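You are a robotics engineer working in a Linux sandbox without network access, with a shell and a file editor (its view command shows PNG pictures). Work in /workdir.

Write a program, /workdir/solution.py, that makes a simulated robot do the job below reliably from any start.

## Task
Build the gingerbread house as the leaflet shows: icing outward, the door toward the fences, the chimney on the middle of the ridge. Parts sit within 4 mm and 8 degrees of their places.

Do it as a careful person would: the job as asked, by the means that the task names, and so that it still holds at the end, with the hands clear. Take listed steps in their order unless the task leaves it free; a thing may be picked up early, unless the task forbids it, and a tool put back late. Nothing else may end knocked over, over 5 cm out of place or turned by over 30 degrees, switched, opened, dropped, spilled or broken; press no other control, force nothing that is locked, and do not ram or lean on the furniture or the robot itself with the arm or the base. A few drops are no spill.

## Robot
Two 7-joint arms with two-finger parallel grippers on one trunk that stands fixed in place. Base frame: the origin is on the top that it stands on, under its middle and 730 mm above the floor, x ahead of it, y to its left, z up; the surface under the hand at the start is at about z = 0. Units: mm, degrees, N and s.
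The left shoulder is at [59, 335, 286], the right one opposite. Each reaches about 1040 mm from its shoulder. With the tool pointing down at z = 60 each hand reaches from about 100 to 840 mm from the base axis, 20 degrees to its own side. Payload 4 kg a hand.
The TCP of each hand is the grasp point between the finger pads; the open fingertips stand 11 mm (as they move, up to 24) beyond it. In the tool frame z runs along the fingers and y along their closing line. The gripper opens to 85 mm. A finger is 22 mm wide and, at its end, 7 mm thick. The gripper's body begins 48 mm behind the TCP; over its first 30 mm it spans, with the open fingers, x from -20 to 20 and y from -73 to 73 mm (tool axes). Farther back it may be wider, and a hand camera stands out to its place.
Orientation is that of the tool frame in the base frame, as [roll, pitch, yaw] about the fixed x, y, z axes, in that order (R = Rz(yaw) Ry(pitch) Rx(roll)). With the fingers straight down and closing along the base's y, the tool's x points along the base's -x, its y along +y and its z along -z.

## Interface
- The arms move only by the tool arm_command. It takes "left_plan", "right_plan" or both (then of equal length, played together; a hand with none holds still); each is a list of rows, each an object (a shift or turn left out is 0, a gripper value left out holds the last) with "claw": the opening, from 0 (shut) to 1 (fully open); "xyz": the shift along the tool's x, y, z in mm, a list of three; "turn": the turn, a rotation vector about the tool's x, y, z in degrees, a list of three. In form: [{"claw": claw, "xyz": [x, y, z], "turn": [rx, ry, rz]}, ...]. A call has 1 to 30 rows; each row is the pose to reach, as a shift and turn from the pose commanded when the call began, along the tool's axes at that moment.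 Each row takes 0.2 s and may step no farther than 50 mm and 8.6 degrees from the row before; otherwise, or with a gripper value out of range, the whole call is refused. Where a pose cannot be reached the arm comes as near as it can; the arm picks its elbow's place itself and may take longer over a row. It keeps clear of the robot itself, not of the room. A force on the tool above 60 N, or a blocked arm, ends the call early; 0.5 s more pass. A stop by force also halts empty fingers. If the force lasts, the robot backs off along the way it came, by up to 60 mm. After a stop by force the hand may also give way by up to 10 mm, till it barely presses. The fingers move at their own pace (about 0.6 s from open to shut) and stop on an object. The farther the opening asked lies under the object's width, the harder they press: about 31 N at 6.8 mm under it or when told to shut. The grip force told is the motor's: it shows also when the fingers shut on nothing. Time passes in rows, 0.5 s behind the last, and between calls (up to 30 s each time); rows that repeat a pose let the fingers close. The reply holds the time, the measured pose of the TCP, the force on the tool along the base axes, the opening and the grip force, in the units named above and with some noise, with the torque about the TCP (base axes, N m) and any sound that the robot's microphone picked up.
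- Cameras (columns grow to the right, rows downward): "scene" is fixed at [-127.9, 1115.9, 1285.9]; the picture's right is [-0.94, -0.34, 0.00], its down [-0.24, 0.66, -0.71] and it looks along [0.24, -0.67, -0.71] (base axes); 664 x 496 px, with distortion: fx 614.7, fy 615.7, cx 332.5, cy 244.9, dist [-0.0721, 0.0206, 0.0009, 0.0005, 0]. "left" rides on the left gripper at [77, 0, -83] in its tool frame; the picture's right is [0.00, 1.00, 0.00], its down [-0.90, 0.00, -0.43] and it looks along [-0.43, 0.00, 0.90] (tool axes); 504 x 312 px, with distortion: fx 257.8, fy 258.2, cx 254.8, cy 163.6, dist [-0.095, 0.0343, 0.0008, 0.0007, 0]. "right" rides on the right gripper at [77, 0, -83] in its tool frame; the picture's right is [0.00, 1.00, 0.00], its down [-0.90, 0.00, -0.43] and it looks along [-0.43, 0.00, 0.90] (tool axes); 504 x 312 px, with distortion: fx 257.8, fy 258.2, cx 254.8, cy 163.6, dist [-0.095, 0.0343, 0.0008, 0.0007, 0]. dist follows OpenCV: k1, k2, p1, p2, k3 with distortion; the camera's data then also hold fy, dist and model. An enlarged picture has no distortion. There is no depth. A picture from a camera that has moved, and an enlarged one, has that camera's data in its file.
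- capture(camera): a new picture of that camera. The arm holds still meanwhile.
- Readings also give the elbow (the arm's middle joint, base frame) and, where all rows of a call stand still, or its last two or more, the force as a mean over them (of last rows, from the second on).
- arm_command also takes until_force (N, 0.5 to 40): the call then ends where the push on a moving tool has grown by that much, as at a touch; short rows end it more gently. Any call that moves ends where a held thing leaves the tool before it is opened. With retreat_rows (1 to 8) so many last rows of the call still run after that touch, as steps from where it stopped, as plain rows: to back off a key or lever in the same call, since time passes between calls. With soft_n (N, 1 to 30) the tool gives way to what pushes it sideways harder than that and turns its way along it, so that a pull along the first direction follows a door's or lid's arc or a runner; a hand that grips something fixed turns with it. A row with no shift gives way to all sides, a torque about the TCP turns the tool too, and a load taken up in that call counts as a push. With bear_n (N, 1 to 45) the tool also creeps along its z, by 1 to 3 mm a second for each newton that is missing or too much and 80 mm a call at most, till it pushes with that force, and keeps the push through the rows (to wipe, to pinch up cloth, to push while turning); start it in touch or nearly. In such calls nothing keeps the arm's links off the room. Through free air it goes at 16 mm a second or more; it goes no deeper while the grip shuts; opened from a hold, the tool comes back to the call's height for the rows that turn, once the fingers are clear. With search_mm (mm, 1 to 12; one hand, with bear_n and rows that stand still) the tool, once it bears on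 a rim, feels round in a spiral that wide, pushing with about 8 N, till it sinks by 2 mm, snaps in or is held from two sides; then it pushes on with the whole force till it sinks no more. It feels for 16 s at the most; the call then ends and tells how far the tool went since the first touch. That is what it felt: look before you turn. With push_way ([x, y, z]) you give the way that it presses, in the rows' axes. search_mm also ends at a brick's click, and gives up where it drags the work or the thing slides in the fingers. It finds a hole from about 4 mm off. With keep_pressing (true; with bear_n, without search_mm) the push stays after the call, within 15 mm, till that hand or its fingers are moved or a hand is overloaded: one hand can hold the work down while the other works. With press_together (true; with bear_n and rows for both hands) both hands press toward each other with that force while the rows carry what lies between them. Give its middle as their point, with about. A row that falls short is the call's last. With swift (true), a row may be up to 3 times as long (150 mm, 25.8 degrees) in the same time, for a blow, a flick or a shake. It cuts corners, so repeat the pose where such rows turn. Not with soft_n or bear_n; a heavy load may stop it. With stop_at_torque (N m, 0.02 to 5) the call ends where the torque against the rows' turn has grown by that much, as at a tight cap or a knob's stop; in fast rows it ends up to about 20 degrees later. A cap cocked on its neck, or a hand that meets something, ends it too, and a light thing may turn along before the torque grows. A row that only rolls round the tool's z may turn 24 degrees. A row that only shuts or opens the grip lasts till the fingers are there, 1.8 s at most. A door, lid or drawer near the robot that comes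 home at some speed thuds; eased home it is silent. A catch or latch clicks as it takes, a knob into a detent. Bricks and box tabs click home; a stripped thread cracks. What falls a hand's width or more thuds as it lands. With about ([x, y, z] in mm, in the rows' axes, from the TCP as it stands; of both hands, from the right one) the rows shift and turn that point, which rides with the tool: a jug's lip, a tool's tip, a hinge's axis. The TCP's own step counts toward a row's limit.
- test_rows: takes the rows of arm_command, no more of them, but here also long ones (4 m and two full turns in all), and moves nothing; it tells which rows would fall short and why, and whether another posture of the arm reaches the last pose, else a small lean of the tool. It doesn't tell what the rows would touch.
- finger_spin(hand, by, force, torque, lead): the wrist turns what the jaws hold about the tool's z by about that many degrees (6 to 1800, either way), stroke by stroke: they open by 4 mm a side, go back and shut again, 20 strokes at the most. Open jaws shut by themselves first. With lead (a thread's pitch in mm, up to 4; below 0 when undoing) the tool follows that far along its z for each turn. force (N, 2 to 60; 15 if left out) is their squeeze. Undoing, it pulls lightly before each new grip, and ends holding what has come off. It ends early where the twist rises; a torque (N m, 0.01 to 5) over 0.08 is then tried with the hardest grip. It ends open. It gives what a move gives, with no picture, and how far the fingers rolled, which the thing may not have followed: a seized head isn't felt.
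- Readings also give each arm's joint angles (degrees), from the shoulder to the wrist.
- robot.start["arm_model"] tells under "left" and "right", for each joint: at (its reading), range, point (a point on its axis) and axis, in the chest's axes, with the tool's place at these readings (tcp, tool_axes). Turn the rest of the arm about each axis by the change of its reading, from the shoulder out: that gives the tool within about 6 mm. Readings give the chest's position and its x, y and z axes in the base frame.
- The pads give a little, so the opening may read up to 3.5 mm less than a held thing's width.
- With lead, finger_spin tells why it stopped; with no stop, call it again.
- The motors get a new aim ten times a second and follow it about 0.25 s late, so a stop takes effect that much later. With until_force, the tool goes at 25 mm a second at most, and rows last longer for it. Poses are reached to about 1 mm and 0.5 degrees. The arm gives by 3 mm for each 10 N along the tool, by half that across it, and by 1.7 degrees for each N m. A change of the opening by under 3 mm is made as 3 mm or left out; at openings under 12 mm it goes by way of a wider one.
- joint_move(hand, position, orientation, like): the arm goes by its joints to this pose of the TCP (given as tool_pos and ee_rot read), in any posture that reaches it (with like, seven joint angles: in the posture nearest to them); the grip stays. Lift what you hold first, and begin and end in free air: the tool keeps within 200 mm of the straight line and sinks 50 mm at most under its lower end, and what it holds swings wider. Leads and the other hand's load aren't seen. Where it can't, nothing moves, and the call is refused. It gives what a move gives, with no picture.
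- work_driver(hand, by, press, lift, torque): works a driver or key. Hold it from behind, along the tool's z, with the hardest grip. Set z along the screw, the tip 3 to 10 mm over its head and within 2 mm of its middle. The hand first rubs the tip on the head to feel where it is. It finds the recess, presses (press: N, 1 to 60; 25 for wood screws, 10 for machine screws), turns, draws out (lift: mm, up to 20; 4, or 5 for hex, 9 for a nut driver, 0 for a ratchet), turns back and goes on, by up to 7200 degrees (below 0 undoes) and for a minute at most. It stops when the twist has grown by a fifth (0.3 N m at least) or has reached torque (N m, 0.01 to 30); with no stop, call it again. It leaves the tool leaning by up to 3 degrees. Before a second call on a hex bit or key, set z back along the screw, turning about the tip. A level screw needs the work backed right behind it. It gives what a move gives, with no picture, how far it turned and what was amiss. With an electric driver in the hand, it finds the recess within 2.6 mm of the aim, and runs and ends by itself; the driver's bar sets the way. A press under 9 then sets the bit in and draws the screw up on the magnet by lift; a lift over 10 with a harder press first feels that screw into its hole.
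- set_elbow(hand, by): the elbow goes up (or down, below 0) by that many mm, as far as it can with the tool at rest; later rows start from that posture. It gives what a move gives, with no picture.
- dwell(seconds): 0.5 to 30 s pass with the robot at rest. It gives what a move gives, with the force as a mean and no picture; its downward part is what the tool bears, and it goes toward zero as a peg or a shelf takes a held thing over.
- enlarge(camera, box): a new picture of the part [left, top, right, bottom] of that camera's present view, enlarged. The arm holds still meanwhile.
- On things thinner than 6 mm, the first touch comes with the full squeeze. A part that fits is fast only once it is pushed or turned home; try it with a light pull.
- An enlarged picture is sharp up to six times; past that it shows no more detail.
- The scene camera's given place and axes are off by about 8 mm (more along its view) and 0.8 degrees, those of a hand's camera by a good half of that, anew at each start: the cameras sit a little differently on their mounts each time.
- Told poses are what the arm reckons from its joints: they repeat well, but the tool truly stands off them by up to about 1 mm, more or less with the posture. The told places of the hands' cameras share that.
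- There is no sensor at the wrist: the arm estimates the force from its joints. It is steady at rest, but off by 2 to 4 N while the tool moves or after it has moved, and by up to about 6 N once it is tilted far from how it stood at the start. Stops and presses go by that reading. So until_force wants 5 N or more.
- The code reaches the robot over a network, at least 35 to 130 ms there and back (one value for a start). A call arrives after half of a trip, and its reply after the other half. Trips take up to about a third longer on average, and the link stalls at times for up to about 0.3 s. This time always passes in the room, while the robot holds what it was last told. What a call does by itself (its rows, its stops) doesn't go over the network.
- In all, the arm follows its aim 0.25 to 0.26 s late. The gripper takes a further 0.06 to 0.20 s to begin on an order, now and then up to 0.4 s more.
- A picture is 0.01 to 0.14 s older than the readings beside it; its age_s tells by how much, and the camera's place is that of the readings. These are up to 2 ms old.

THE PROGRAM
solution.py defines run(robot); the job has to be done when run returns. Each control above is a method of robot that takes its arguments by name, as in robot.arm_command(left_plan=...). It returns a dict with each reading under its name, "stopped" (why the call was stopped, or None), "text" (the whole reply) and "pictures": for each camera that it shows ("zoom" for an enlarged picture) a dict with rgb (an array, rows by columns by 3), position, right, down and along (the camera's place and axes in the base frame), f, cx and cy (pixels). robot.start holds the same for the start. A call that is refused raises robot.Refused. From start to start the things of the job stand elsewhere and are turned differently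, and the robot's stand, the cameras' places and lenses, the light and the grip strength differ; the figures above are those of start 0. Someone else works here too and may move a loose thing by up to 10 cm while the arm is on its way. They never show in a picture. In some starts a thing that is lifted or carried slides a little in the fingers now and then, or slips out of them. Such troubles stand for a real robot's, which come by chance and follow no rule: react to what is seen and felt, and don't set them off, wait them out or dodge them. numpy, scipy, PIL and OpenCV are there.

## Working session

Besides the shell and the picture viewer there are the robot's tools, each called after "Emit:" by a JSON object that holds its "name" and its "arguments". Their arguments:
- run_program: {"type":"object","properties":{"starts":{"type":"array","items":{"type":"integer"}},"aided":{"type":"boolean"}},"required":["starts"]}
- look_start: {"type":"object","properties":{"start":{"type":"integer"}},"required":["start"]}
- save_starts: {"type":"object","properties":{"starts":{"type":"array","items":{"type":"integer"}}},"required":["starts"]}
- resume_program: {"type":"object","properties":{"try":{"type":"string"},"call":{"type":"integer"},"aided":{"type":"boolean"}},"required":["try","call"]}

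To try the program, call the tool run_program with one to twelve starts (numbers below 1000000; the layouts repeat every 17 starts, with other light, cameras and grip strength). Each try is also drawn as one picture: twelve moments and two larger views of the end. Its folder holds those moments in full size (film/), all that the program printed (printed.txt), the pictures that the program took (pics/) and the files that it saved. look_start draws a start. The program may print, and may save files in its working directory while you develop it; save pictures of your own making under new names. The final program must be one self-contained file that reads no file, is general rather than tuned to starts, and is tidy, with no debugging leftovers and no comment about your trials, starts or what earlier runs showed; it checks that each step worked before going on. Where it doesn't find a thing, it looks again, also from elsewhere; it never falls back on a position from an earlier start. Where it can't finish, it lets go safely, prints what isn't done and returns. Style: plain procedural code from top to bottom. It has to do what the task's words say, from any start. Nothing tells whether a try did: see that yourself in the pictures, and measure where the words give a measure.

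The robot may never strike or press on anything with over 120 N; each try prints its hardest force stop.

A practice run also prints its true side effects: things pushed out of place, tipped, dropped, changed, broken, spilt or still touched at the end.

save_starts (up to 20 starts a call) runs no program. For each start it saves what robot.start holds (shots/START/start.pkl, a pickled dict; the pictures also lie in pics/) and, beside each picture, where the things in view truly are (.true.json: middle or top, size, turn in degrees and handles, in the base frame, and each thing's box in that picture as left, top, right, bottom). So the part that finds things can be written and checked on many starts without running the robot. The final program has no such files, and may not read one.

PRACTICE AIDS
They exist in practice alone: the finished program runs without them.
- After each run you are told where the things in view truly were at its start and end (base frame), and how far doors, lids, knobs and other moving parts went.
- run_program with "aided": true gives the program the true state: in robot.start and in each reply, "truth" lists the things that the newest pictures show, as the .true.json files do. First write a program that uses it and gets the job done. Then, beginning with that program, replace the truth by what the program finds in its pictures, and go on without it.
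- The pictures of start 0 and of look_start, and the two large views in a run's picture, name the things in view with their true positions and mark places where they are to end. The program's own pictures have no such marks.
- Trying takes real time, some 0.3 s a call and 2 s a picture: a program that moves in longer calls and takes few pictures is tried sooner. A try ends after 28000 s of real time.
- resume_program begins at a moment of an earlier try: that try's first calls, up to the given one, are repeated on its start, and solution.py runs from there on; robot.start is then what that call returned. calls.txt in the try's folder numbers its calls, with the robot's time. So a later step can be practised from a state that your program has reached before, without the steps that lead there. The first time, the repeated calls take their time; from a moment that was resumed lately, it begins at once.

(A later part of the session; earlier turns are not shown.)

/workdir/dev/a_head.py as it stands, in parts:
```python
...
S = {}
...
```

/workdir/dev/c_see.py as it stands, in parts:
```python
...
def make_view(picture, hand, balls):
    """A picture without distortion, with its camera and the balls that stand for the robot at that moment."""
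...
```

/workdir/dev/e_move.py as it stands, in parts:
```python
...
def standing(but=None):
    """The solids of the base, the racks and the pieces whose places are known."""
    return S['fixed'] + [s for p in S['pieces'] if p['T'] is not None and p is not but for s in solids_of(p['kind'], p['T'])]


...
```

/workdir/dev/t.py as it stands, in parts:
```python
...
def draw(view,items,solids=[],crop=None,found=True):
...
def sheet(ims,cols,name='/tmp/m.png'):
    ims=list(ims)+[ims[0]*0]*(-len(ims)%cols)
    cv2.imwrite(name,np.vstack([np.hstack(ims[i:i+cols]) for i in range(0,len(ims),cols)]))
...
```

Emit:
{"name": "run_program", "arguments": {"starts": [1,4,10,11], "aided": true}}

```text
start 1: the program ran to its end; ended at 834 s after 574 calls; force stops 0; side effects: none; picture: runs/012_start1/film.png
truly, at the start (base frame, mm): door gable middle [470.0, 240.0, 76.0], turned -90.0 degrees; window gable middle [472.0, -300.0, 76.0], turned -90.0 degrees; gingerbread wall middle [412.0, 230.0, 49.0], turned -90.0 degrees; gingerbread wall middle [412.0, -290.0, 49.0], turned -90.0 degrees; gingerbread fir middle [357.0, 290.0, 53.0], turned -90.0 degrees; gingerbread fir middle [357.0, -350.0, 53.0], turned -90.0 degrees; gingerbread fence middle [357.0, 180.0, 32.0], turned -90.0 degrees; gingerbread fence middle [357.0, -240.0, 32.0], turned -90.0 degrees; gingerbread roof middle [260.0, 180.0, 25.0], turned 85.0 degrees; gingerbread roof middle [222.0, -282.0, 25.0], turned -125.0 degrees; gingerbread chimney middle [359.0, 350.0, 36.0], turned -33.0 degrees; candy lamp middle [267.0, -385.0, 50.0], turned -90.0 degrees; red t-shirt middle [669.0, -317.0, 31.0], its own corners (two of the hem, then the upper outer ends) [[646.0,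 -346.0, 1.0], [654.0, -282.0, 1.0], [646.0, -230.0, 6.0], [707.0, -356.0, 1.0]], the middle of its top edge [681.0, -296.0, 58.0], 19% lying open; gingerbread leaflet middle [638.0, -24.0, 133.0], turned -85.0 degrees; slotted base middle [332.0, -30.0, 23.0], turned -90.0 degrees; pastry board middle [357.0, -30.0, 13.0], turned -90.0 degrees
truly, at the end (base frame, mm): door gable middle [314.0, -29.0, 84.0], turned -90.0 degrees; window gable middle [423.0, -29.0, 84.0], turned 90.0 degrees; gingerbread wall middle [367.0, 26.0, 57.0], turned 180.0 degrees; gingerbread wall middle [367.0, -86.0, 57.0], turned 0.0 degrees; gingerbread fir middle [283.0, 68.0, 61.0], turned -90.0 degrees; gingerbread fir middle [282.0, -128.0, 61.0], turned -90.0 degrees; gingerbread fence middle [357.0, 180.0, 32.0], turned -90.0 degrees; gingerbread fence middle [357.0, -240.0, 32.0], turned -90.0 degrees; gingerbread roof middle [364.0, 15.0, 127.0], turned -90.0 degrees; gingerbread roof middle [369.0, -74.0, 127.0], turned -90.0 degrees; gingerbread chimney middle [367.0, -29.0, 170.0], turned -90.0 degrees; candy lamp middle [267.0, -385.0, 50.0], turned -90.0 degrees; spider plant middle [590.0, 636.0, 376.0], turned -90.0 degrees
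truly, parts that move: top right linen drawer slides from 0 (shut) to 304 (open) mm: 0 at the start, 0 to 0 on the way, 0 at the end
chimney: it has been moved
lamp: the fingers missed it
lamp: the fingers missed it
lamp: the fingers missed it
lamp: the fingers missed it
Not done: lamp, left fence, right fence

start 4: the program ran to its end; ended at 482 s after 437 calls; force stops 0; side effects: ginger side0 is still touched; picture: runs/012_start4/film.png
truly, at the start (base frame, mm): door gable middle [470.0, 240.0, 76.0], turned -90.0 degrees; window gable middle [472.0, -300.0, 76.0], turned -90.0 degrees; gingerbread wall middle [412.0, 230.0, 49.0], turned -90.0 degrees; gingerbread wall middle [412.0, -290.0, 49.0], turned -90.0 degrees; gingerbread fir middle [357.0, 290.0, 53.0], turned -90.0 degrees; gingerbread fir middle [357.0, -350.0, 53.0], turned -90.0 degrees; gingerbread fence middle [357.0, 180.0, 32.0], turned -90.0 degrees; gingerbread fence middle [357.0, -240.0, 32.0], turned -90.0 degrees; gingerbread roof middle [201.0, 233.0, 24.0], turned -66.0 degrees; gingerbread roof middle [250.0, -274.0, 25.0], turned 45.0 degrees; gingerbread chimney middle [262.0, 356.0, 36.0], turned 165.0 degrees; candy lamp middle [267.0, -385.0, 50.0], turned -90.0 degrees; red t-shirt middle [669.0, -317.0, 31.0], its own corners (two of the hem, then the upper outer ends) [[646.0, -346.0, 1.0], [654.0, -283.0, 1.0], [645.0, -230.0, 5.0], [707.0, -356.0, 1.0]], the middle of its top edge [682.0, -296.0, 58.0], 19% lying open; gingerbread leaflet middle [666.0, -17.0, 133.0], turned -88.0 degrees; slotted base middle [332.0, -30.0, 23.0], turned -90.0 degrees; pastry board middle [357.0, -30.0, 13.0], turned -90.0 degrees
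truly, at the end (base frame, mm): door gable middle [315.0, -29.0, 84.0], turned -90.0 degrees; window gable middle [418.0, -30.0, 84.0], turned 90.0 degrees; gingerbread wall middle [456.0, 331.0, 496.0], turned -107.0 degrees; gingerbread wall middle [412.0, -290.0, 49.0], turned -90.0 degrees; gingerbread fir middle [357.0, 290.0, 53.0], turned -90.0 degrees; gingerbread fir middle [357.0, -350.0, 53.0], turned -90.0 degrees; gingerbread fence middle [357.0, 180.0, 32.0], turned -90.0 degrees; gingerbread fence middle [357.0, -240.0, 32.0], turned -90.0 degrees; gingerbread roof middle [201.0, 233.0, 24.0], turned -66.0 degrees; gingerbread roof middle [250.0, -274.0, 25.0], turned 45.0 degrees; gingerbread chimney middle [262.0, 356.0, 36.0], turned 165.0 degrees; candy lamp middle [267.0, -385.0, 50.0], turned -90.0 degrees; spider plant middle [590.0, 636.0, 376.0], turned -90.0 degrees
truly, parts that move: top right linen drawer slides from 0 (shut) to 304 (open) mm: 0 at the start, 0 to 0 on the way, 0 at the end
left wall: it does not go in
left wall: it does not go in
left wall: it does not go in
left wall: it does not go in
Not done: left wall, right wall, left roof, right roof, chimney, left fir, right fir, lamp, left fence, right fence

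start 10: the program ran to its end; ended at 653 s after 455 calls; force stops 0; side effects: none; picture: runs/012_start10/film.png
truly, at the start (base frame, mm): door gable middle [470.0, 240.0, 76.0], turned -90.0 degrees; window gable middle [472.0, -300.0, 76.0], turned -90.0 degrees; gingerbread wall middle [412.0, 230.0, 49.0], turned -90.0 degrees; gingerbread wall middle [412.0, -290.0, 49.0], turned -90.0 degrees; gingerbread fir middle [357.0, 290.0, 53.0], turned -90.0 degrees; gingerbread fir middle [357.0, -350.0, 53.0], turned -90.0 degrees; gingerbread fence middle [357.0, 180.0, 32.0], turned -90.0 degrees; gingerbread fence middle [357.0, -240.0, 32.0], turned -90.0 degrees; gingerbread roof middle [197.0, 199.0, 23.0], turned -123.0 degrees; gingerbread roof middle [198.0, -254.0, 23.0], turned -22.0 degrees; gingerbread chimney middle [172.0, 368.0, 17.0], turned -20.0 degrees; candy lamp middle [267.0, -385.0, 50.0], turned -90.0 degrees; gingerbread leaflet middle [654.0, 37.0, 133.0], turned -93.0 degrees; slotted base middle [332.0, -30.0, 23.0], turned -90.0 degrees; pastry board middle [357.0, -30.0, 13.0], turned -90.0 degrees; red t-shirt middle [669.0, -317.0, 31.0], its own corners (two of the hem, then the upper outer ends) [[646.0, -346.0, 1.0], [654.0, -283.0, 1.0], [645.0, -230.0, 1.0], [707.0, -356.0, 1.0]], the middle of its top edge [681.0, -295.0, 58.0], 20% lying open
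truly, at the end (base frame, mm): door gable middle [315.0, -31.0, 84.0], turned -90.0 degrees; window gable middle [417.0, -30.0, 84.0], turned 90.0 degrees; gingerbread wall middle [368.0, 26.0, 57.0], turned -180.0 degrees; gingerbread wall middle [368.0, -86.0, 57.0], turned 0.0 degrees; gingerbread fir middle [357.0, 290.0, 53.0], turned -90.0 degrees; gingerbread fir middle [357.0, -350.0, 53.0], turned -90.0 degrees; gingerbread fence middle [357.0, 180.0, 32.0], turned -90.0 degrees; gingerbread fence middle [357.0, -240.0, 32.0], turned -90.0 degrees; gingerbread roof middle [367.0, 14.0, 127.0], turned -89.0 degrees; gingerbread roof middle [369.0, -74.0, 127.0], turned 91.0 degrees; gingerbread chimney middle [172.0, 368.0, 17.0], turned -20.0 degrees; candy lamp middle [267.0, -385.0, 50.0], turned -90.0 degrees; spider plant middle [590.0, 636.0, 376.0], turned -90.0 degrees
truly, parts that move: top right linen drawer slides from 0 (shut) to 304 (open) mm: 0 at the start, 0 to 0 on the way, 0 at the end
left wall: it does not go in
right wall: it slipped out of the fingers
chimney: there is no room to take it
chimney: there is no room to take it
chimney: there is no room to take it
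chimney: there is no room to take it
Not done: chimney, left fir, right fir, lamp, left fence, right fence

start 11: the program ran to its end; ended at 426 s after 386 calls; force stops 0; side effects: ginger side0 is still touched; picture: runs/012_start11/film.png
truly, at the start (base frame, mm): door gable middle [420.0, 290.0, 76.0], turned -90.0 degrees; window gable middle [422.0, -250.0, 76.0], turned -90.0 degrees; gingerbread wall middle [362.0, 280.0, 49.0], turned -90.0 degrees; gingerbread wall middle [362.0, -240.0, 49.0], turned -90.0 degrees; gingerbread fir middle [307.0, 340.0, 53.0], turned -90.0 degrees; gingerbread fir middle [307.0, -300.0, 53.0], turned -90.0 degrees; gingerbread fence middle [307.0, 230.0, 32.0], turned -90.0 degrees; gingerbread fence middle [307.0, -190.0, 32.0], turned -90.0 degrees; gingerbread roof middle [237.0, 382.0, 25.0], turned -7.0 degrees; gingerbread roof middle [217.0, -215.0, 25.0], turned 0.0 degrees; gingerbread chimney middle [355.0, 419.0, 36.0], turned -160.0 degrees; candy lamp middle [217.0, -335.0, 50.0], turned -90.0 degrees; gingerbread leaflet middle [568.0, 71.0, 133.0], turned -91.0 degrees; red t-shirt middle [619.0, -267.0, 31.0], its own corners (two of the hem, then the upper outer ends) [[596.0, -296.0, 1.0], [604.0, -233.0, 1.0], [595.0, -180.0, 1.0], [657.0, -306.0, 1.0]], the middle of its top edge [631.0, -245.0, 58.0], 20% lying open; slotted base middle [282.0, 20.0, 23.0], turned -90.0 degrees; pastry board middle [307.0, 20.0, 13.0], turned -90.0 degrees
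truly, at the end (base frame, mm): door gable middle [265.0, 20.0, 84.0], turned -90.0 degrees; window gable middle [367.0, 20.0, 84.0], turned 90.0 degrees; gingerbread wall middle [455.0, 330.0, 495.0], turned -109.0 degrees; gingerbread wall middle [362.0, -240.0, 49.0], turned -90.0 degrees; gingerbread fir middle [307.0, 340.0, 53.0], turned -90.0 degrees; gingerbread fir middle [307.0, -300.0, 53.0], turned -90.0 degrees; gingerbread fence middle [307.0, 230.0, 32.0], turned -90.0 degrees; gingerbread fence middle [307.0, -190.0, 32.0], turned -90.0 degrees; gingerbread roof middle [237.0, 382.0, 25.0], turned -7.0 degrees; gingerbread roof middle [217.0, -215.0, 25.0], turned 0.0 degrees; gingerbread chimney middle [355.0, 419.0, 36.0], turned -160.0 degrees; candy lamp middle [217.0, -335.0, 50.0], turned -90.0 degrees; spider plant middle [540.0, 686.0, 376.0], turned -90.0 degrees
left wall: it does not go in
left wall: it does not go in
left wall: it does not go in
left wall: it does not go in
Not done: left wall, right wall, left roof, right roof, chimney, left fir, right fir, lamp, left fence, right fence
```

```bash
cd /workdir && cut -c1-215 runs/012_start1/log.txt | head -120
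```

```text
   0 
  24 calibrate right 1.00 [-2.6 -2.8  2.4  0.2 -0.3  0. ] [332.2 -31.5  32.9  -0.    0.    0.2] true [332, -30, 23] yaw -90 tilt 0 err [ 0.2 -1.5 -1.1]
  64 calibrate left 1.00 [-6.  -5.4 -2.3  0.1  0.1 -0.4] [331.6 -30.1  34.3  -0.    0.    0.2] true [332, -30, 23] yaw -90 tilt 0 err [-0.4 -0.1  0.3]
  80   likely roof ['5.98 [ 222 -283   24]', '5.97 [260 180  25]', '0.27 [ 158 -475   21]', '0.22 [507 247  19]']
  80   likely wall ['4.58 [412 230  48]', '4.34 [ 411 -291   49]', '0.84 [ 348 -246   49]', '0.70 [348 185  49]']
  80   likely door gable ['4.49 [472 241  76]', '0.64 [ 200 -377   76]', '0.39 [ 205 -391   76]', '0.30 [201 256  76]']
  80   likely window gable ['5.25 [ 471 -300   76]', '0.64 [ 200 -377   76]', '0.39 [ 205 -391   76]', '0.30 [201 256  76]']
  80   likely fir ['2.40 [ 356 -350   53]', '2.33 [356 290  53]', '0.44 [ 208 -309   53]', '0.29 [  84 -132   53]']
  80   likely lamp ['1.74 [ 267 -386   50]', '0.03 [344 282  50]', '0.01 [ 344 -342   50]', '0.00 [ 469 -238   50]']
  80   likely fence ['4.00 [ 356 -241   32]', '3.83 [357 180  32]', '2.20 [357 166  32]', '2.19 [ 356 -227   32]']
  80   likely chimney ['6.91 [359 351  34]', '0.58 [ 366 -260   37]', '0.24 [ 190 -429   35]', '0.11 [ 130 -436   36]']
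  80 stock door gable [472.  240.7  75.8] [-0.   0.2  0.2]
  80 stock window gable [ 470.9 -300.4   75.9] [-0.1 -0.1  0.2]
  80 stock left wall [412.  230.3  48.4] [-0.2 -0.1  0.1]
  80 stock right wall [ 411.2 -290.9   48.7] [ 0.  -0.3  0.3]
  80 stock left roof [260.  180.   24.7] [ 0.4  0.3 85.3]
  80 stock right roof [ 221.7 -283.3   24.2] [-0.4 -0.2 55.4]
  80 stock chimney [359.  351.   33.9] [-0.5  0.2 56.8]
  80 stock left fir [356.3 290.2  52.7] [ 0.1  0.1 -0.1]
  80 stock right fir [ 356.3 -350.5   52.7] [0.1 0.1 0.5]
  80 stock lamp [ 267.  -385.9   50. ] [-0.   0.   0.3]
  80 stock left fence [356.9 179.9  32. ] [-0.  -0.1  0.3]
  80 stock right fence [ 356.1 -241.2   32. ] [ 0.  -0.1  0.3]
  80 == door gable call 41 real 95
  96   confirm True v[24] sure 0.79 moved [ 0.2 -0.6  0.2 -0.2 -0.  -0.1] true [470, 240, 76] yaw -90 tilt 0 err [ 2.2  0.3 -0. ]
  96   grip left w 7 lean 0 yaw -90
 100   still True v25 [-0.3 -0.1  0.2 -0.   0.1  0.1] true [470, 240, 76] yaw -90 tilt 0 err [2.  0.3 0.1]
 105   still True v26 [-0.2 -0.   0.3  0.1 -0.   0. ] true [470, 240, 76] yaw -90 tilt 0 err [1.9 0.2 0.4]
 106   squeeze True 0 5.7 25.1
 122     held v[27, 28] sure 0.82 moved [ 1.   0.1 -1.   0.2  0.1  0.1] | goal [ 1.  -0.3 41.   0.1  0.4  0.1] true [316, -31, 125] yaw -90 tilt 0 err [ 2.  -0.2 -0.6]
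 123     held v[29, 30] sure 0.77 moved [ 0.2  0.3 -0.   0.1 -0.  -0. ] | goal [ 0.3  0.4 41.8  0.1  0.3  0.1] true [315, -30, 126] yaw -90 tilt 0 err [ 2.3 -0.4 -0.7]
 123   lined True [ 0.3  0.4 -0.2  0.1  0.3  0.1]
 125     held v[31, 32] sure 0.78 moved [-0.5 -0.4  0.2 -0.1  0.3 -0.2] | goal [-0.7 -0.2 18.   0.1  0.7 -0.1] true [314, -31, 103] yaw -90 tilt 0 err [ 2.6 -0.1 -1.5]
 126     held v[33, 34] sure 0.83 moved [ 0.4  0.  -0.2  0.  -0.3  0.2] | goal [ 0.8  0.1 18.1  0.1 -0.3  0. ] true [315, -30, 102] yaw -90 tilt 0 err [ 2.1 -0.7 -0.5]
 127     held v[35, 36] sure 0.82 moved [ 0.  -0.1  0.  -0.  -0.  -0. ] | goal [ 0.8  0.2 17.8  0.  -0.3  0. ] true [315, -30, 102] yaw -90 tilt 0 err [ 2.  -0.7 -0.8]
 127   lined True [ 0.8  0.2 -0.2  0.  -0.3  0. ]
 130     held v[37, 38] sure 0.80 moved [-0.  -0.3  0.  -0.1  0.1 -0.1] | goal [ 0.3 -0.5  0.6 -0.1 -0.2 -0.1] true [314, -31, 85] yaw -90 tilt 0 err [ 2.6 -0.2 -1. ]
 130   lined True [ 0.3 -0.5  0.3 -0.1 -0.2 -0.1]
 137   sits door gable True [0.9 0.3] v[39, 40] sure 0.86 moved [-0.  -0.1 -1.   0.1  0.4 -0.2] true [315, -31, 84] yaw -90 tilt 0 err [ 2.  -0.4 -1. ]
 137 == window gable call 81 real 181
 144   confirm True v[41] sure 0.88 moved [ 0.8 -1.3 -1.1 -0.2  0.5  0.3] true [472, -300, 76] yaw -90 tilt 0 err [ 0.2 -1.5 -1.2]
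 144   grip right w 7 lean 0 yaw -90
 158   still True v42 [-0.1  0.1  0.5 -0.2 -0.4 -0.2] true [472, -300, 76] yaw -90 tilt 0 err [-0.3 -1.2 -0.6]
 163   still True v43 [ 0.  -0.1  0.  -0.1 -0.1 -0. ] true [472, -300, 76] yaw -90 tilt 0 err [-0.4 -1.2 -0.6]
 164   squeeze True 0 6.0 25.8
 183     held v[44, 45] sure 0.87 moved [ 2.1  0.5  0.2  0.5 -0.4  0.1] | goal [ 2.4  0.5 42.   0.5 -0.6 -0.1] true [416, -30, 126] yaw 90 tilt 0 err [-0.5 -0.3 -0.5]
 184     held v[46, 47] sure 0.90 moved [ 0.8  0.4 -0.4  0.1 -0.3  0.2] | goal [ 0.2  0.  41.7  0.  -0.3  0.2] true [418, -30, 126] yaw 90 tilt 0 err [-0.7 -0.3 -0.8]
 184   lined True [ 0.2  0.  -0.3  0.  -0.3  0.2]
 187     held v[48, 49] sure 0.90 moved [-0.4  0.2 -0.2  0.1  0.1 -0.1] | goal [-0.2 -0.2 17.9  0.1 -0.2  0.2] true [418, -30, 102] yaw 90 tilt 0 err [-0.4 -0.  -0.7]
 187   lined True [-0.2 -0.2 -0.1  0.1 -0.2  0.2]
 189     held v[50, 51] sure 0.88 moved [-0.5 -0.4 -0.  -0.1  0.6 -0.5] | goal [ 0.  -0.1 -0.  -0.   0.4 -0.3] true [417, -30, 84] yaw 90 tilt 0 err [-0.3 -0.4 -0.6]
 189   lined True [ 0.  -0.1 -0.3 -0.   0.4 -0.3]
 197   sits window gable True [0.4 0.3] v[52, 53] sure 0.93 moved [ 0.4 -0.1 -0.2  0.2 -0.6  0.2] true [417, -30, 84] yaw 90 tilt 0 err [ 0.  -0.  -0.8]
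 197 == left wall call 118 real 285
 205   confirm True v[54] sure 0.90 moved [ 0.   1.6 -0.2  0.   0.   0.1] true [412, 230, 49] yaw -90 tilt 0 err [ 0.   1.9 -0.8]
 205   grip left w 7 lean 0 yaw -90
 214   still True v55 [-0.3 -0.3  0.1  0.   0.1  0.1] true [412, 230, 49] yaw -90 tilt 0 err [-0.1  1.6 -0.7]
 218   still True v56 [-0.1 -0.1  0.  -0.   0.1 -0. ] true [412, 230, 49] yaw -90 tilt 0 err [-0.2  1.6 -0.7]
 220   squeeze True 0 5.7 25.2
 231     held v[57, 58] sure 0.93 moved [-1.2 -2.  -0.2  0.4  0.9  1.1] | goal [ -0.1  -2.8 127.5   0.1   0.8  26.4] true [365, 26, 184] yaw -155 tilt 0 err [-1.1 -0.5 -0.4]
 232     held v[59, 60] sure 0.90 moved [-0.2  0.1  0.  -0.1  0.2 -0.1] | goal [ -0.1   0.1 128.1  -0.4   0.3  24.8] true [368, 26, 185] yaw -156 tilt 1 err [-0.9 -0.  -0.8]
 232   lined True [-0.1  0.2  0.1 -0.3  0.4 -0.2]
 238     held v[61, 62] sure 0.95 moved [ 0.3 -0.3 -0.4 -0.  -0.  -0.1] | goal [ 0.1 -0.5 19.6 -0.1 -0.1 24.7] true [367, 26, 76] yaw -156 tilt 1 err [-0.8 -0.1 -0.3]
 238   lined True [-0.1 -0.4 -0.4 -0.1 -0.1 -0.3]
 240     held v[63, 64] sure 0.95 moved [ 0.5  0.5 -0.   0.3 -0.  -0.3] | goal [ 0.4  0.6 18.3  0.3 -0.1 -0.1] true [367, 26, 75] yaw 180 tilt 1 err [ 0.  -0.4 -0.6]
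 240   lined True [ 0.4  0.6  0.3  0.3 -0.1 -0.1]
 243     held v[65, 66] sure 0.96 moved [-1.2 -0.2  0.1 -0.3  1.1 -0.5] | goal [-1.2 -0.3  0.2  0.   1.1 -0.5] true [367, 26, 57] yaw 180 tilt 1 err [-0.6  0.4 -0.8]
 243   lined True [-1.2 -0.3 -0.1  0.   1.1 -0.5]
 250   sits left wall True [0.7 2.1] v[67, 68] sure 0.90 moved [-0.6 -0.  -0.4 -0.1  0.8 -0.5] true [367, 26, 57] yaw 180 tilt 0 err [-0.6  0.5 -1.1]
 250 == right wall call 155 real 378
 258   confirm True v[69] sure 0.84 moved [ 0.3 -0.5 -2.4 -0.3  0.1 -0.3] true [412, -290, 49] yaw -90 tilt 0 err [-0.4 -1.2 -2.8]
 258   grip right w 7 lean 0 yaw -90
 263   still True v70 [ 0.2  0.5 -0.3  0.2 -0.   0.1] true [412, -290, 49] yaw -90 tilt 0 err [-0.2 -0.8 -3. ]
 268   still True v71 [-0.  -0.1  0.1 -0.1 -0.  -0. ] true [412, -290, 49] yaw -90 tilt 0 err [-0.3 -0.9 -2.9]
 270   squeeze True 0 5.7 25.3
 284     held v[72, 73] sure 0.91 moved [0.4 0.7 2.3 0.4 0.2 0.7] | goal [  0.    0.6 130.7   0.4   0.1  25.6] true [366, -87, 187] yaw 25 tilt 0 err [ 0.8  0.1 -0.2]
 285     held v[74, 75] sure 0.90 moved [0.1 0.2 0.2 0.1 0.2 0. ] | goal [  0.4   0.1 128.6   0.1   0.   25.1] true [367, -86, 185] yaw 25 tilt 0 err [ 0.1 -0.7 -0.2]
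 285   lined True [ 0.4 -0.1  0.6  0.1 -0.   0.1]
 291     held v[76, 77] sure 0.87 moved [-0.8  0.4 -0.6 -0.2  0.   0.2] | goal [-0.8  0.2 19.4 -0.1 -0.  25.4] true [367, -87, 76] yaw 25 tilt 0 err [-0.1 -0.9 -0.5]
 291   lined True [-0.7  0.5 -0.6 -0.1  0.   0.4]
 293     held v[78, 79] sure 0.74 moved [-0.6 -0.4 -0.2 -0.1  0.7  0. ] | goal [-0.4 -0.7 17.4 -0.3  0.5  0.2] true [367, -86, 74] yaw -1 tilt 0 err [ 0.7 -1.2 -0.4]
 295     held v[80, 81] sure 0.83 moved [-0.7 -0.2 -1.  -0.   0.7 -0.1] | goal [-0.6 -0.4 16.8  0.1  0.8 -0.3] true [367, -86, 75] yaw -1 tilt 1 err [ 0.5 -1.2 -2. ]
 296     held v[82, 83] sure 0.87 moved [-2.5  0.5 -0.5  0.5  1.6 -0.9] | goal [-2.8  0.5 17.3  0.5  1.9 -1.2] true [367, -86, 76] yaw -1 tilt 2 err [-0.  -2.7 -2.5]
 296   lined False [-2.8  0.5 -0.7  0.5  1.9 -1.2]
 298     held v[84, 85] sure 0.87 moved [ 3.   0.9  1.1 -0.2 -2.7  0.7] | goal [-2.2  0.2 18.9 -0.   0.7 25.1] true [367, -87, 76] yaw 24 tilt 0 err [-0.2 -1.9 -1. ]
 299     held v[86, 87] sure 0.87 moved [ 0.9 -0.2  0.5 -0.  -0.3  0.4] | goal [ 0.7 -0.1 20.7  0.2 -0.1 25.4] true [368, -85, 78] yaw 24 tilt 1 err [-0.7 -1.4 -1.2]
 299   lined True [ 0.6 -0.4  0.7  0.2 -0.1  0.4]
 302     held v[88, 89] sure 0.79 moved [-1.  -0.7  0.4 -0.1  0.7 -0.1] | goal [-0.7 -0.6 18.6 -0.1  0.8 -0.1] true [368, -86, 75] yaw -1 tilt 0 err [-0.3 -1.3 -0.3]
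 303     held v[90, 91] sure 0.89 moved [-1.4  0.1 -1.6  0.2  1.3 -0.3] | goal [-1.3 -0.5 16.7  0.1  1.3 -0.4] true [368, -86, 75] yaw -1 tilt 1 err [-0.3 -1.6 -2.2]
 304     held v[92, 93] sure 0.89 moved [-0.7 -0.1 -0.2  0.1  0.9 -1.6] | goal [-0.9  0.2 17.7  0.2  0.8 -1.6] true [367, -85, 76] yaw 0 tilt 2 err [ 0.1 -2.5 -2.1]
 304   lined False [-0.9  0.2 -0.3  0.2  0.8 -1.6]
 306     held v[94, 95] sure 0.86 moved [ 1.   1.4  0.3  0.6 -1.   1.2] | goal [-1.5  0.5 19.1  0.4  1.7 24.4] true [367, -85, 77] yaw 24 tilt 1 err [-0.3 -2.5 -1.8]
 307     held v[96, 97] sure 0.88 moved [ 1.7 -0.9  1.6 -0.8 -1.7  0.6] | goal [ 1.7  0.1 21.6 -0.3 -1.6 25.4] true [367, -85, 78] yaw 25 tilt 2 err [ 0.  -1.4 -0.3]
 308     held v[98, 99] sure 0.90 moved [ 0.2 -0.2  0.1  0.1 -0.1  0.4] | goal [ 0.5 -0.4 20.1  0.1 -0.3 25.3] true [367, -86, 76] yaw 24 tilt 1 err [ 0.7 -0.8  0.2]
 308   lined True [ 0.3 -0.6  0.1  0.  -0.3  0.3]
 310     held v[100, 101] sure 0.77 moved [-0.8 -0.6 -0.7 -0.4  0.7 -0.2] | goal [-0.9 -0.2 16.8 -0.1  0.9 -0.1] true [367, -86, 74] yaw -1 tilt 0 err [ 0.3 -1.4 -1. ]
 311     held v[102, 103] sure 0.84 moved [-1.3  0.4 -1.1  0.4  1.2 -0.2] | goal [-1.4 -0.1 16.8  0.2  1.3 -0.2] true [367, -86, 75] yaw -1 tilt 1 err [ 0.4 -1.7 -2.1]
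 312     held v[104, 105] sure 0.91 moved [-1.7 -0.3 -0.3  0.2  0.7 -0.9] | goal [-2.1 -0.2 17.9  0.1  0.6 -1. ] true [367, -86, 76] yaw -1 tilt 3 err [ 0.4 -2.8 -2. ]
 312   lined False [-2.1 -0.2 -0.1  0.1  0.6 -1. ]
 314     held v[106, 107] sure 0.86 moved [ 2.6  0.9  1.2 -0.2 -2.5  0.7] | goal [-1.3  0.3 19.   0.3 -0.  24.6] true [367, -86, 76] yaw 24 tilt 1 err [-0.  -2.4 -0.9]
 315     held v[108, 109] sure 0.90 moved [ 1.3 -0.2  0.7  0.  -0.2  0.4] | goal [ 1.2  0.1 20.7  0.1 -0.3 25.5] true [367, -85, 77] yaw 25 tilt 1 err [ 0.1 -1.1 -0.2]
 315   lined True [ 1.1 -0.4  0.7  0.1 -0.3  0.5]
 317     held v[110, 111] sure 0.77 moved [-0.5 -0.8 -0.2 -0.4  0.4 -0. ] | goal [-0.3 -0.9 17.6 -0.5  0.3  0.1] true [367, -86, 74] yaw -1 tilt 1 err [ 0.7 -1.2 -0.2]
 318     held v[112, 113] sure 0.79 moved [-0.5  0.  -0.2  0.   0.6 -0.1] | goal [-0.6 -0.4 17.2 -0.1  0.5  0.1] true [367, -86, 75] yaw -1 tilt 1 err [ 0.5 -1.3 -1.7]
 318   lined True [-0.6 -0.4 -0.8 -0.1  0.5  0.1]
 321     held v[114, 115] sure 0.83 moved [-0.1  0.2  0.4  0.4  0.2 -0.2] | goal [-0.5  0.8  0.9  0.4  1.   0.1] true [367, -86, 58] yaw 0 tilt 1 err [-0.4 -1.  -0.9]
 321   lined True [-0.5  0.8  0.6  0.4  1.   0.1]
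 328   sits right wall True [1.3 1.7] v[116, 117] sure 0.87 moved [-1.5 -0.7 -1.7 -0.3  0.7 -0. ] true [367, -86, 57] yaw 0 tilt 0 err [ 0.1 -2.1 -1.6]
 328 == left roof call 241 real 544
 339   confirm True v[118, 119] sure 0.93 moved [ 0.3 -0.3  0.3 -0.2  0.   0.1] true [260, 180, 25] yaw 85 tilt 0 err [-0.4  0.1 -0.1]
 339   grip right w 21 lean 0 yaw -95
 351   still True v120 [-0.1  0.1 -0.  -0.   0.   0. ] true [260, 180, 25] yaw 85 tilt 0 err [-0.5  0.1 -0.1]
 354   still True v121 [-0.3  0.2 -0.3  0.1 -0.1 -0.1] true [260, 180, 25] yaw 85 tilt 0 err [-0.7 -0.2 -0.4]
 358   squeeze True 14 19.5 16.2
 368     held v[122, 123] sure 0.54 moved [ 0.1 -0.1 -0.3 -3.9 -0.6  0.4] | goal [-2.3  0.  39.6 -3.9 -0.6  0.5] true [366, 37, 159] yaw 90 tilt 40 err [-0.2 -0.4  0.1]
 378     held v[124, 125] sure 0.39 moved [ 3.8 -1.4 -4.3  0.8 -3.8 -2.5] | goal [ 6.  -1.4 35.9  0.9 -3.9 -2.5] true [365, 37, 160] yaw -91 tilt 40 err [ 0.  -4.8 -2.1]
 382     held v[126, 127] sure 0.42 moved [ 0.7  0.2 -2.6  1.7  1.4  0.5] | goal [ 2.7  0.3 38.   1.9  1.5  0.3] true [366, 42, 161] yaw -88 tilt 36 err [ 0.6 -6.8 -2.8]
 386     held v[128, 129] sure 0.42 moved [-0.2  0.5 -0.1  0.8 -0.2  0.5] | goal [ 2.2 -0.4 40.   0.6 -0.1  0.8] true [366, 45, 162] yaw -88 tilt 37 err [ 0.1 -7.9 -2.9]
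 386   lined True [-0.3 -0.4 -0.   0.6 -0.1  0.8]
 391     held v[130, 131] sure 0.40 moved [ 0.4 -0.2  0.1 -0.  -0.3  0.2] | goal [ 3.   0.1  4.1 -0.  -0.4  0.2] true [367, 21, 136] yaw -89 tilt 37 err [-0.2 -7.5 -3.9]
```

```bash
cd /workdir && cat >> dev/t.py <<'EOF'
def load(run):
    D=[]
    with open(f'/workdir/runs/{run}/dump.pkl','rb') as f:
        while True:
            try: D.append(pickle.load(f))
            except Exception: break
    return D
def get_views(D,pairs):
    raw={d['id']:d for d in D if d['tag']=='view'}; out=[]
    for i,cam in pairs:
        d=raw[i]; v=make_view({**d['pic'],'rgb':cv2.imdecode(d['pic']['rgb'],1)},d['hand'],d['balls'].astype(float)); v['id']=i; v['truth']=d['truth']
        if cam is not None: v['camera']=cam
        out.append(v)
    return out
def fit_of(D,vid):
    d=[d for d in D if d['tag']=='fit' and vid in [i for i,_ in d['views']]][-1]
    S.update(d['state']); V=get_views(D,d['views'])
    ps=[p for p in S['pieces'] if p['kind']==d['kind'] and p['T'] is not None]
    piece=min(ps,key=lambda p:np.linalg.norm(p['T'][:3,3]-d['starts'][0][:3,3])) if ps else None
    if piece and np.linalg.norm(piece['T'][:3,3]-d['starts'][0][:3,3])>30: piece=None
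    return d,V,standing(piece)
def show(run,vids,size=480,cols=4,base=False):
    D=load(run); ims=[]
    for vid in vids:
        d,V,sol=fit_of(D,vid)
        for v in V:
            im=draw(v,[(d['kind'],d['T'])],sol,size); cv2.putText(im,'%d %s'%(v['id'],v['hand']),(3,14),0,.5,(0,255,0),1); ims.append(im)
    sheet(ims,cols)
EOF
cat > dev/show.py <<'EOF'
exec(open('/workdir/dev/t.py').read())
show(sys.argv[1],[int(a) for a in sys.argv[2:]],size=380)
EOF
python3 dev/show.py 012_start1 74 82 104 122 124 130; cut -c1-215 runs/012_start1/log.txt | sed -n '121,220p' | grep -v lined
```

```text
 396     held v[132, 133] sure 0.40 moved [-0.2  0.  -0.3  0.2  1.5  0.3] | goal [0.5 0.3 0.6 0.2 1.1 0.5] true [367, 21, 132] yaw -89 tilt 35 err [ 0.  -8.1 -3.9]
 405   sits left roof False [1.  1.2] v[134, 135] sure 0.00 moved [ 0.  0.  0.  0. -0.  0.] true [365, 90, 47] yaw -90 tilt 0 err [  2.  -77.1  81.1]
 412   confirm False v[136] sure 0.00 moved [ 0.  0.  0.  0. -0.  0.] true [365, 90, 47] yaw -90 tilt 0 err [  2.  -77.1  81.1]
 420   likely roof ['2.59 [370  88  36]', '0.45 [295  85  24]', '0.00 [397  14  20]', '0.00 [382  26  20]']
 431   confirm True v[142, 143] sure 0.91 moved [-0.1  0.8  0.7 -0.1 -0.1  0. ] true [365, 90, 47] yaw -90 tilt 0 err [-0.9  0.3 -0.2]
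 431   grip left w 21 lean 0 yaw 120
 444   still True v144 [-0.  -0.1  0.  -0.   0.   0. ] true [365, 90, 47] yaw -90 tilt 0 err [-0.8  0.3 -0.2]
 447   still True v145 [-0.   0.  -0.1  0.1  0.1  0. ] true [365, 90, 47] yaw -90 tilt 0 err [-0.8  0.3 -0.3]
 451   squeeze True 14 19.2 16.1
 465     held v[146, 147] sure 0.46 moved [-1.  -1.6 -2.3  1.7  2.2  0.6] | goal [-3.1 -1.7 37.8  1.8  1.9  0.3] true [367, 37, 159] yaw -89 tilt 40 err [ 1.8 -1.7 -1.1]
 468     held v[148, 149] sure 0.42 moved [-1.8  0.5 -0.6  0.2  2.7 -0.8] | goal [-4.5  0.4 39.4  0.2  3.  -0.9] true [365, 38, 161] yaw -89 tilt 38 err [ 1.3 -2.5 -1.2]
 471     held v[150, 151] sure 0.45 moved [-0.9  0.1 -0.8 -1.2  2.3  0.5] | goal [-3.3  0.  39.2 -1.3  2.1  0.4] true [365, 40, 161] yaw -88 tilt 35 err [ 1.3 -3.9 -2. ]
 474     held v[152, 153] sure 0.43 moved [-0.  -0.4  0.  -0.3  0.1  0.1] | goal [-2.7 -0.6 40.3 -0.4  0.1  0.1] true [366, 40, 162] yaw -89 tilt 33 err [ 1.2 -3.  -2.2]
 479     held v[154, 155] sure 0.44 moved [ 0.8  0.2  0.7  0.9 -1.  -0.3] | goal [-1.7  0.4  4.5  0.5 -0.8 -0.2] true [365, 17, 134] yaw -89 tilt 33 err [ 1.4 -2.4 -2.2]
 482     held v[156, 157] sure 0.47 moved [ 1.2  0.2  0.4  1.7 -2.6 -0. ] | goal [-0.6  0.1  5.1  1.7 -2.7  0.2] true [365, 17, 134] yaw -88 tilt 34 err [ 2.  -1.5 -2.2]
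 486     held v[158, 159] sure 0.41 moved [-0.9  0.2 -0.1 -1.3  2.3 -0. ] | goal [-3.8  0.5  3.7 -1.3  2.3 -0.3] true [365, 16, 133] yaw -88 tilt 36 err [ 1.  -3.1 -0.9]
 492     held v[160, 161] sure 0.44 moved [-0.8 -0.2 -0.7 -0.9  1.   0.3] | goal [-2.8 -0.7 40.8 -0.2 -0.   0.2] true [366, 40, 162] yaw -88 tilt 33 err [ 1.3 -2.9 -1.8]
 495     held v[162, 163] sure 0.43 moved [ 0.  -0.2 -0.1 -0.2  0.1  0. ] | goal [-2.5 -0.4 40.3 -0.3  0.1  0.3] true [366, 40, 162] yaw -88 tilt 33 err [ 1.  -2.9 -2.4]
 499     held v[164, 165] sure 0.45 moved [ 0.3  0.   0.4  0.5 -0.6 -0.2] | goal [-1.9  0.4  4.5  0.2 -0.5  0.1] true [365, 17, 134] yaw -88 tilt 33 err [ 1.4 -2.6 -2.1]
 502     held v[166, 167] sure 0.45 moved [ 0.1  0.   0.2  0.3 -0.1 -0.2] | goal [-2.   0.2  4.3  0.2 -0.4 -0.2] true [365, 17, 134] yaw -89 tilt 33 err [ 1.6 -2.7 -2.2]
 507     held v[168, 169] sure 0.47 moved [ 1.3 -0.8  0.2  1.6 -1.1  0.6] | goal [ 0.6 -0.6  0.6  2.  -1.1  0.5] true [366, 16, 130] yaw -88 tilt 36 err [ 1.8 -2.3 -2.6]
 510     held v[170, 171] sure 0.47 moved [-0.3  0.9  0.4  0.7  0.3 -0.1] | goal [-0.2  0.9  0.9  2.8 -0.9  0.3] true [365, 15, 130] yaw -88 tilt 36 err [ 1.4 -1.7 -1.9]
 513     held v[172, 173] sure 0.46 moved [-0.1  0.1  0.1  0.1  0.4 -0.2] | goal [-1.   0.2  0.8  2.8 -0.4  0.1] true [366, 15, 130] yaw -88 tilt 36 err [ 1.1 -2.3 -1.6]
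 522   sits left roof True [1.7 0.3] v[174, 175] sure 0.89 moved [ 0.6  1.3 -1.3 -3.   0.6  0.1] true [365, 13, 127] yaw -90 tilt 40 err [ 0.2 -0.5 -0. ]
 522 == right roof call 362 real 931
 532   confirm True v[176, 177] sure 0.94 moved [ 0.3 -0.5  0.4 -0.2  0.   0.1] true [222, -282, 25] yaw -125 tilt 0 err [-1.2 -1.9 -1.7]
 532   grip right w 21 lean 20 yaw -5
 538   still True v178 [ 0.3  0.1 -0.2  0.1 -0.   0. ] true [222, -282, 25] yaw -125 tilt 0 err [-1.1 -1.6 -1.9]
 541   still True v179 [ 0.3  0.1 -0.2  0.  -0.  -0. ] true [222, -282, 25] yaw -125 tilt 0 err [-1.  -1.3 -2.1]
 544   squeeze True 14 19.2 16.0
 555     held v[180, 181] sure 0.60 moved [-3.   5.1 -3.6  2.1  0.2 -0.5] | goal [-1.   4.7 36.6  2.1  0.1 -0.6] true [368, -98, 161] yaw -91 tilt 40 err [-5.1 -0.5 -6.4]
 558     held v[182, 183] sure 0.61 moved [-0.1 -0.1 -0.2 -0.1  0.  -0. ] | goal [ 2.1 -0.1 39.9  0.1  0.2 -0. ] true [372, -98, 166] yaw -90 tilt 40 err [-4.6 -0.2 -6.8]
 563     held v[184, 185] sure 0.43 moved [ 0.3  0.1  0.1 -0.  -0.1 -0. ] | goal [ 2.4  0.8  4.1  0.2  0.1 -0.1] true [371, -75, 138] yaw -90 tilt 40 err [-4.6  0.  -6.1]
 566     held v[186, 187] sure 0.43 moved [-0.   0.1 -0.1  0.   0.1 -0. ] | goal [ 2.5  0.5  4.3  0.1  0.1 -0.1] true [371, -75, 138] yaw -90 tilt 40 err [-4.4 -0.1 -5.9]
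 570     held v[188, 189] sure 0.42 moved [-0.4  0.3  0.2 -0.1  0.2  0.2] | goal [-0.1 -0.3  0.4  0.1  0.3  0.1] true [372, -74, 134] yaw -90 tilt 40 err [-4.6 -0.5 -6.5]
 578   sits right roof True [1.4 0.6] v[190, 191] sure 0.81 moved [-0.7 -0.  -1.5  0.1 -0.6 -0.6] true [368, -74, 127] yaw -90 tilt 40 err [-0.5 -0.2 -1.2]
 578 == chimney call 401 real 1035
 587   confirm True v[192, 193] sure 0.92 moved [ 0.4 -1.3  2.1  0.1  0.2  0.2] true [359, 350, 36] yaw -33 tilt 0 err [-0.9  0.1 -0.1]
 587   grip left w 28 lean 0 yaw -33
 600   still False v194 [ 0. -0.  0. -0.  0.  0.] true [308, 328, 36] yaw -35 tilt 0 err [50.1 22.1 -0.1]
 600   HITCH it has been moved
 604   confirm False v[195] sure 0.00 moved [ 0. -0.  0. -0.  0.  0.] true [271, 312, 36] yaw -36 tilt 0 err [87.1 38.1 -0.1]
 610   likely chimney ['5.23 [271 313  33]', '0.84 [513 -28  36]', '0.47 [106 300  36]', '0.44 [503 -12  34]']
 616   confirm True v[201, 202] sure 0.87 moved [-1.9  0.6  3.9 -0.9 -3.  -0.2] true [271, 312, 36] yaw -36 tilt 0 err [-0.4  0.2 -0.6]
 616   grip left w 28 lean 20 yaw -35
 622   still True v203 [ 0.1  0.1 -0.   0.1  0.   0.4] true [271, 312, 36] yaw -36 tilt 0 err [-0.4  0.3 -0.6]
 626   still True v204 [0.1 0.1 0.  0.1 0.  0.4] true [271, 312, 36] yaw -36 tilt 0 err [-0.4  0.4 -0.6]
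 630   squeeze True 21 26.7 16.7
 642     held v[205, 206] sure 0.57 moved [ 0.7 -2.8  0.8 -2.8 -0.2  1.4] | goal [ 0.7 -3.  32.  -2.6 -0.2  1.4] true [367, -31, 201] yaw -90 tilt 0 err [ 0.6 -1.4  0.6]
 644     held v[207, 208] sure 0.61 moved [ 0.3  0.  -0.1  0.8  0.   0.2] | goal [ 0.2  0.1 31.5  0.7  0.2  0.1] true [367, -29, 201] yaw -92 tilt 3 err [ 0.3 -1.7  0.2]
 648     held v[209, 210] sure 0.56 moved [-0.6  0.2 -0.  -0.   0.6  0.8] | goal [-0.7  0.3  6.6 -0.   0.8  0.9] true [366, -29, 176] yaw -92 tilt 2 err [ 0.6 -1.3  0.2]
 650     held v[211, 212] sure 0.57 moved [-0.2  0.4 -0.3  0.2  0.1  0.2] | goal [-0.3  0.5  7.   0.2  0.2  0.1] true [366, -29, 176] yaw -93 tilt 2 err [ 0.7 -1.1  0.6]
 654     held v[213, 214] sure 0.59 moved [ 0.1 -0.5  0.4 -0.1  0.1 -0.1] | goal [ 0.  -0.7  1.6  0.   0.3  0. ] true [367, -30, 171] yaw -93 tilt 2 err [ 0.1 -1.2  0.2]
 662   sits chimney True [0.7 1.9] v[215, 216] sure 0.83 moved [ 0.4  0.2 -0.9 -1.6 -1.4 -0.5] true [367, -29, 170] yaw -90 tilt 0 err [-0.1 -1.3  0.3]
 662 == left fir call 461 real 1166
 670   confirm True v[217] sure 0.55 moved [ 1.6 -0.4  0.7  0.2 -0.5 -0.2] true [357, 290, 53] yaw -90 tilt 0 err [ 0.5 -0.3  0.4]
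 670   grip left w 7 lean 0 yaw -90
 675   still True v218 [-0.1  0.  -0.2 -0.3 -0.1  0.3] true [357, 290, 53] yaw -90 tilt 0 err [ 0.3 -0.1  0.2]
 680   still True v219 [ 0.1 -0.  -0.1 -0.  -0.1  0. ] true [357, 290, 53] yaw -90 tilt 0 err [ 0.3 -0.1  0.1]
 681   squeeze True 0 5.1 25.1
 693     held v[220, 221] sure 0.74 moved [-1.6 -1.2 -1.5  0.   1.5  0.4] | goal [-1.3 -1.  76.7  0.1  1.5  0.2] true [282, 67, 139] yaw -90 tilt 0 err [-0.7 -1.  -1.9]
 695     held v[222, 223] sure 0.77 moved [0.1 0.3 0.3 0.4 0.3 0. ] | goal [-0.6 -0.1 78.4  0.5  0.3  0.2] true [281, 68, 140] yaw -90 tilt 1 err [ 0.1 -1.3 -1.3]
 700     held v[224, 225] sure 0.77 moved [-0.4 -0.   0.1 -0.3  0.   0. ] | goal [-0.   0.2 17.6 -0.2  0.1  0.2] true [282, 68, 79] yaw -90 tilt 1 err [-0.5 -0.7 -1. ]
 702     held v[226, 227] sure 0.73 moved [ 0.3  0.2 -0.1  0.1 -0.3  0.4] | goal [ 0.1  0.1 -0.2 -0.  -0.2  0.7] true [282, 68, 62] yaw -90 tilt 1 err [-0.6 -0.9 -1.8]
 712   sits left fir True [0.9 0.3] v[228, 229] sure 0.86 moved [ 0.4 -0.2 -0.4  0.1  0.3 -0.4] true [283, 68, 61] yaw -90 tilt 0 err [-0.9 -1.1 -1.2]
 712 == right fir call 495 real 1247
 720   confirm True v[230] sure 0.78 moved [ 0.8 -1.7 -1.2 -0.3 -0.5 -0.1] true [357, -350, 53] yaw -90 tilt 0 err [-0.2 -1.9 -1.4]
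 720   grip right w 7 lean 0 yaw -90
 725   still True v231 [ 0.1 -0.1  0.3  0.   0.1  0. ] true [357, -350, 53] yaw -90 tilt 0 err [ 0.  -2.  -1.2]
 729   still True v232 [-0.   0.  -0.   0.  -0.  -0.1] true [357, -350, 53] yaw -90 tilt 0 err [-0.  -2.  -1.2]
 731   squeeze True 0 5.1 24.4
 742     held v[233, 234] sure 0.66 moved [-1.   1.1  0.7  0.7  0.2 -0. ] | goal [-1.3  1.3 66.7  0.6  0.2  0.1] true [281, -127, 128] yaw -89 tilt 0 err [ 0.2 -1.1 -0.8]
 745     held v[235, 236] sure 0.67 moved [ 0.2  0.1 -0.2  0.2 -0.2  0.4] | goal [-0.2 -0.2 65.8  0.1 -0.   0.5] true [282, -128, 127] yaw -89 tilt 1 err [ 0.1 -1.2 -0.7]
 749     held v[237, 238] sure 0.70 moved [ 0.   0.2 -0.3  0.7 -0.2  0.6] | goal [-0.2  0.3 17.6  0.9 -0.2  0.6] true [282, -128, 79] yaw -90 tilt 1 err [-0.  -1.3 -0.9]
 751     held v[239, 240] sure 0.69 moved [-0.2 -0.5 -0.1 -0.3  0.3  0.5] | goal [ 0.3 -0.2 17.9 -0.3  0.2  0.5] true [283, -127, 79] yaw -90 tilt 2 err [-0.2 -1.9 -0.7]
 755     held v[241, 242] sure 0.68 moved [-0.5  1.   1.3  0.7  0.1 -0.3] | goal [0.2 0.9 1.2 0.3 0.4 0.3] true [283, -127, 62] yaw -90 tilt 2 err [-0.3 -1.3 -0.3]
 764   sits right fir True [0.7 0.4] v[243, 244] sure 0.84 moved [-0.1 -0.1 -1.5  0.  -0.4 -0.1] true [282, -128, 61] yaw -90 tilt 0 err [ 0.3 -0.4 -0.9]
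 764 == lamp call 532 real 1331
 771   confirm True v[245] sure 0.57 moved [-2.2  0.8  0.7 -0.8  2.   0.1] true [267, -385, 50] yaw -90 tilt 0 err [-0.8  0.4  0.6]
 771   grip right w 17 lean 20 yaw -119
 779   still True v246 [ 0.2 -0.8 -1.8  0.6 -0.2  0. ] true [267, -385, 50] yaw -90 tilt 0 err [-0.9 -0.8 -1.1]
```

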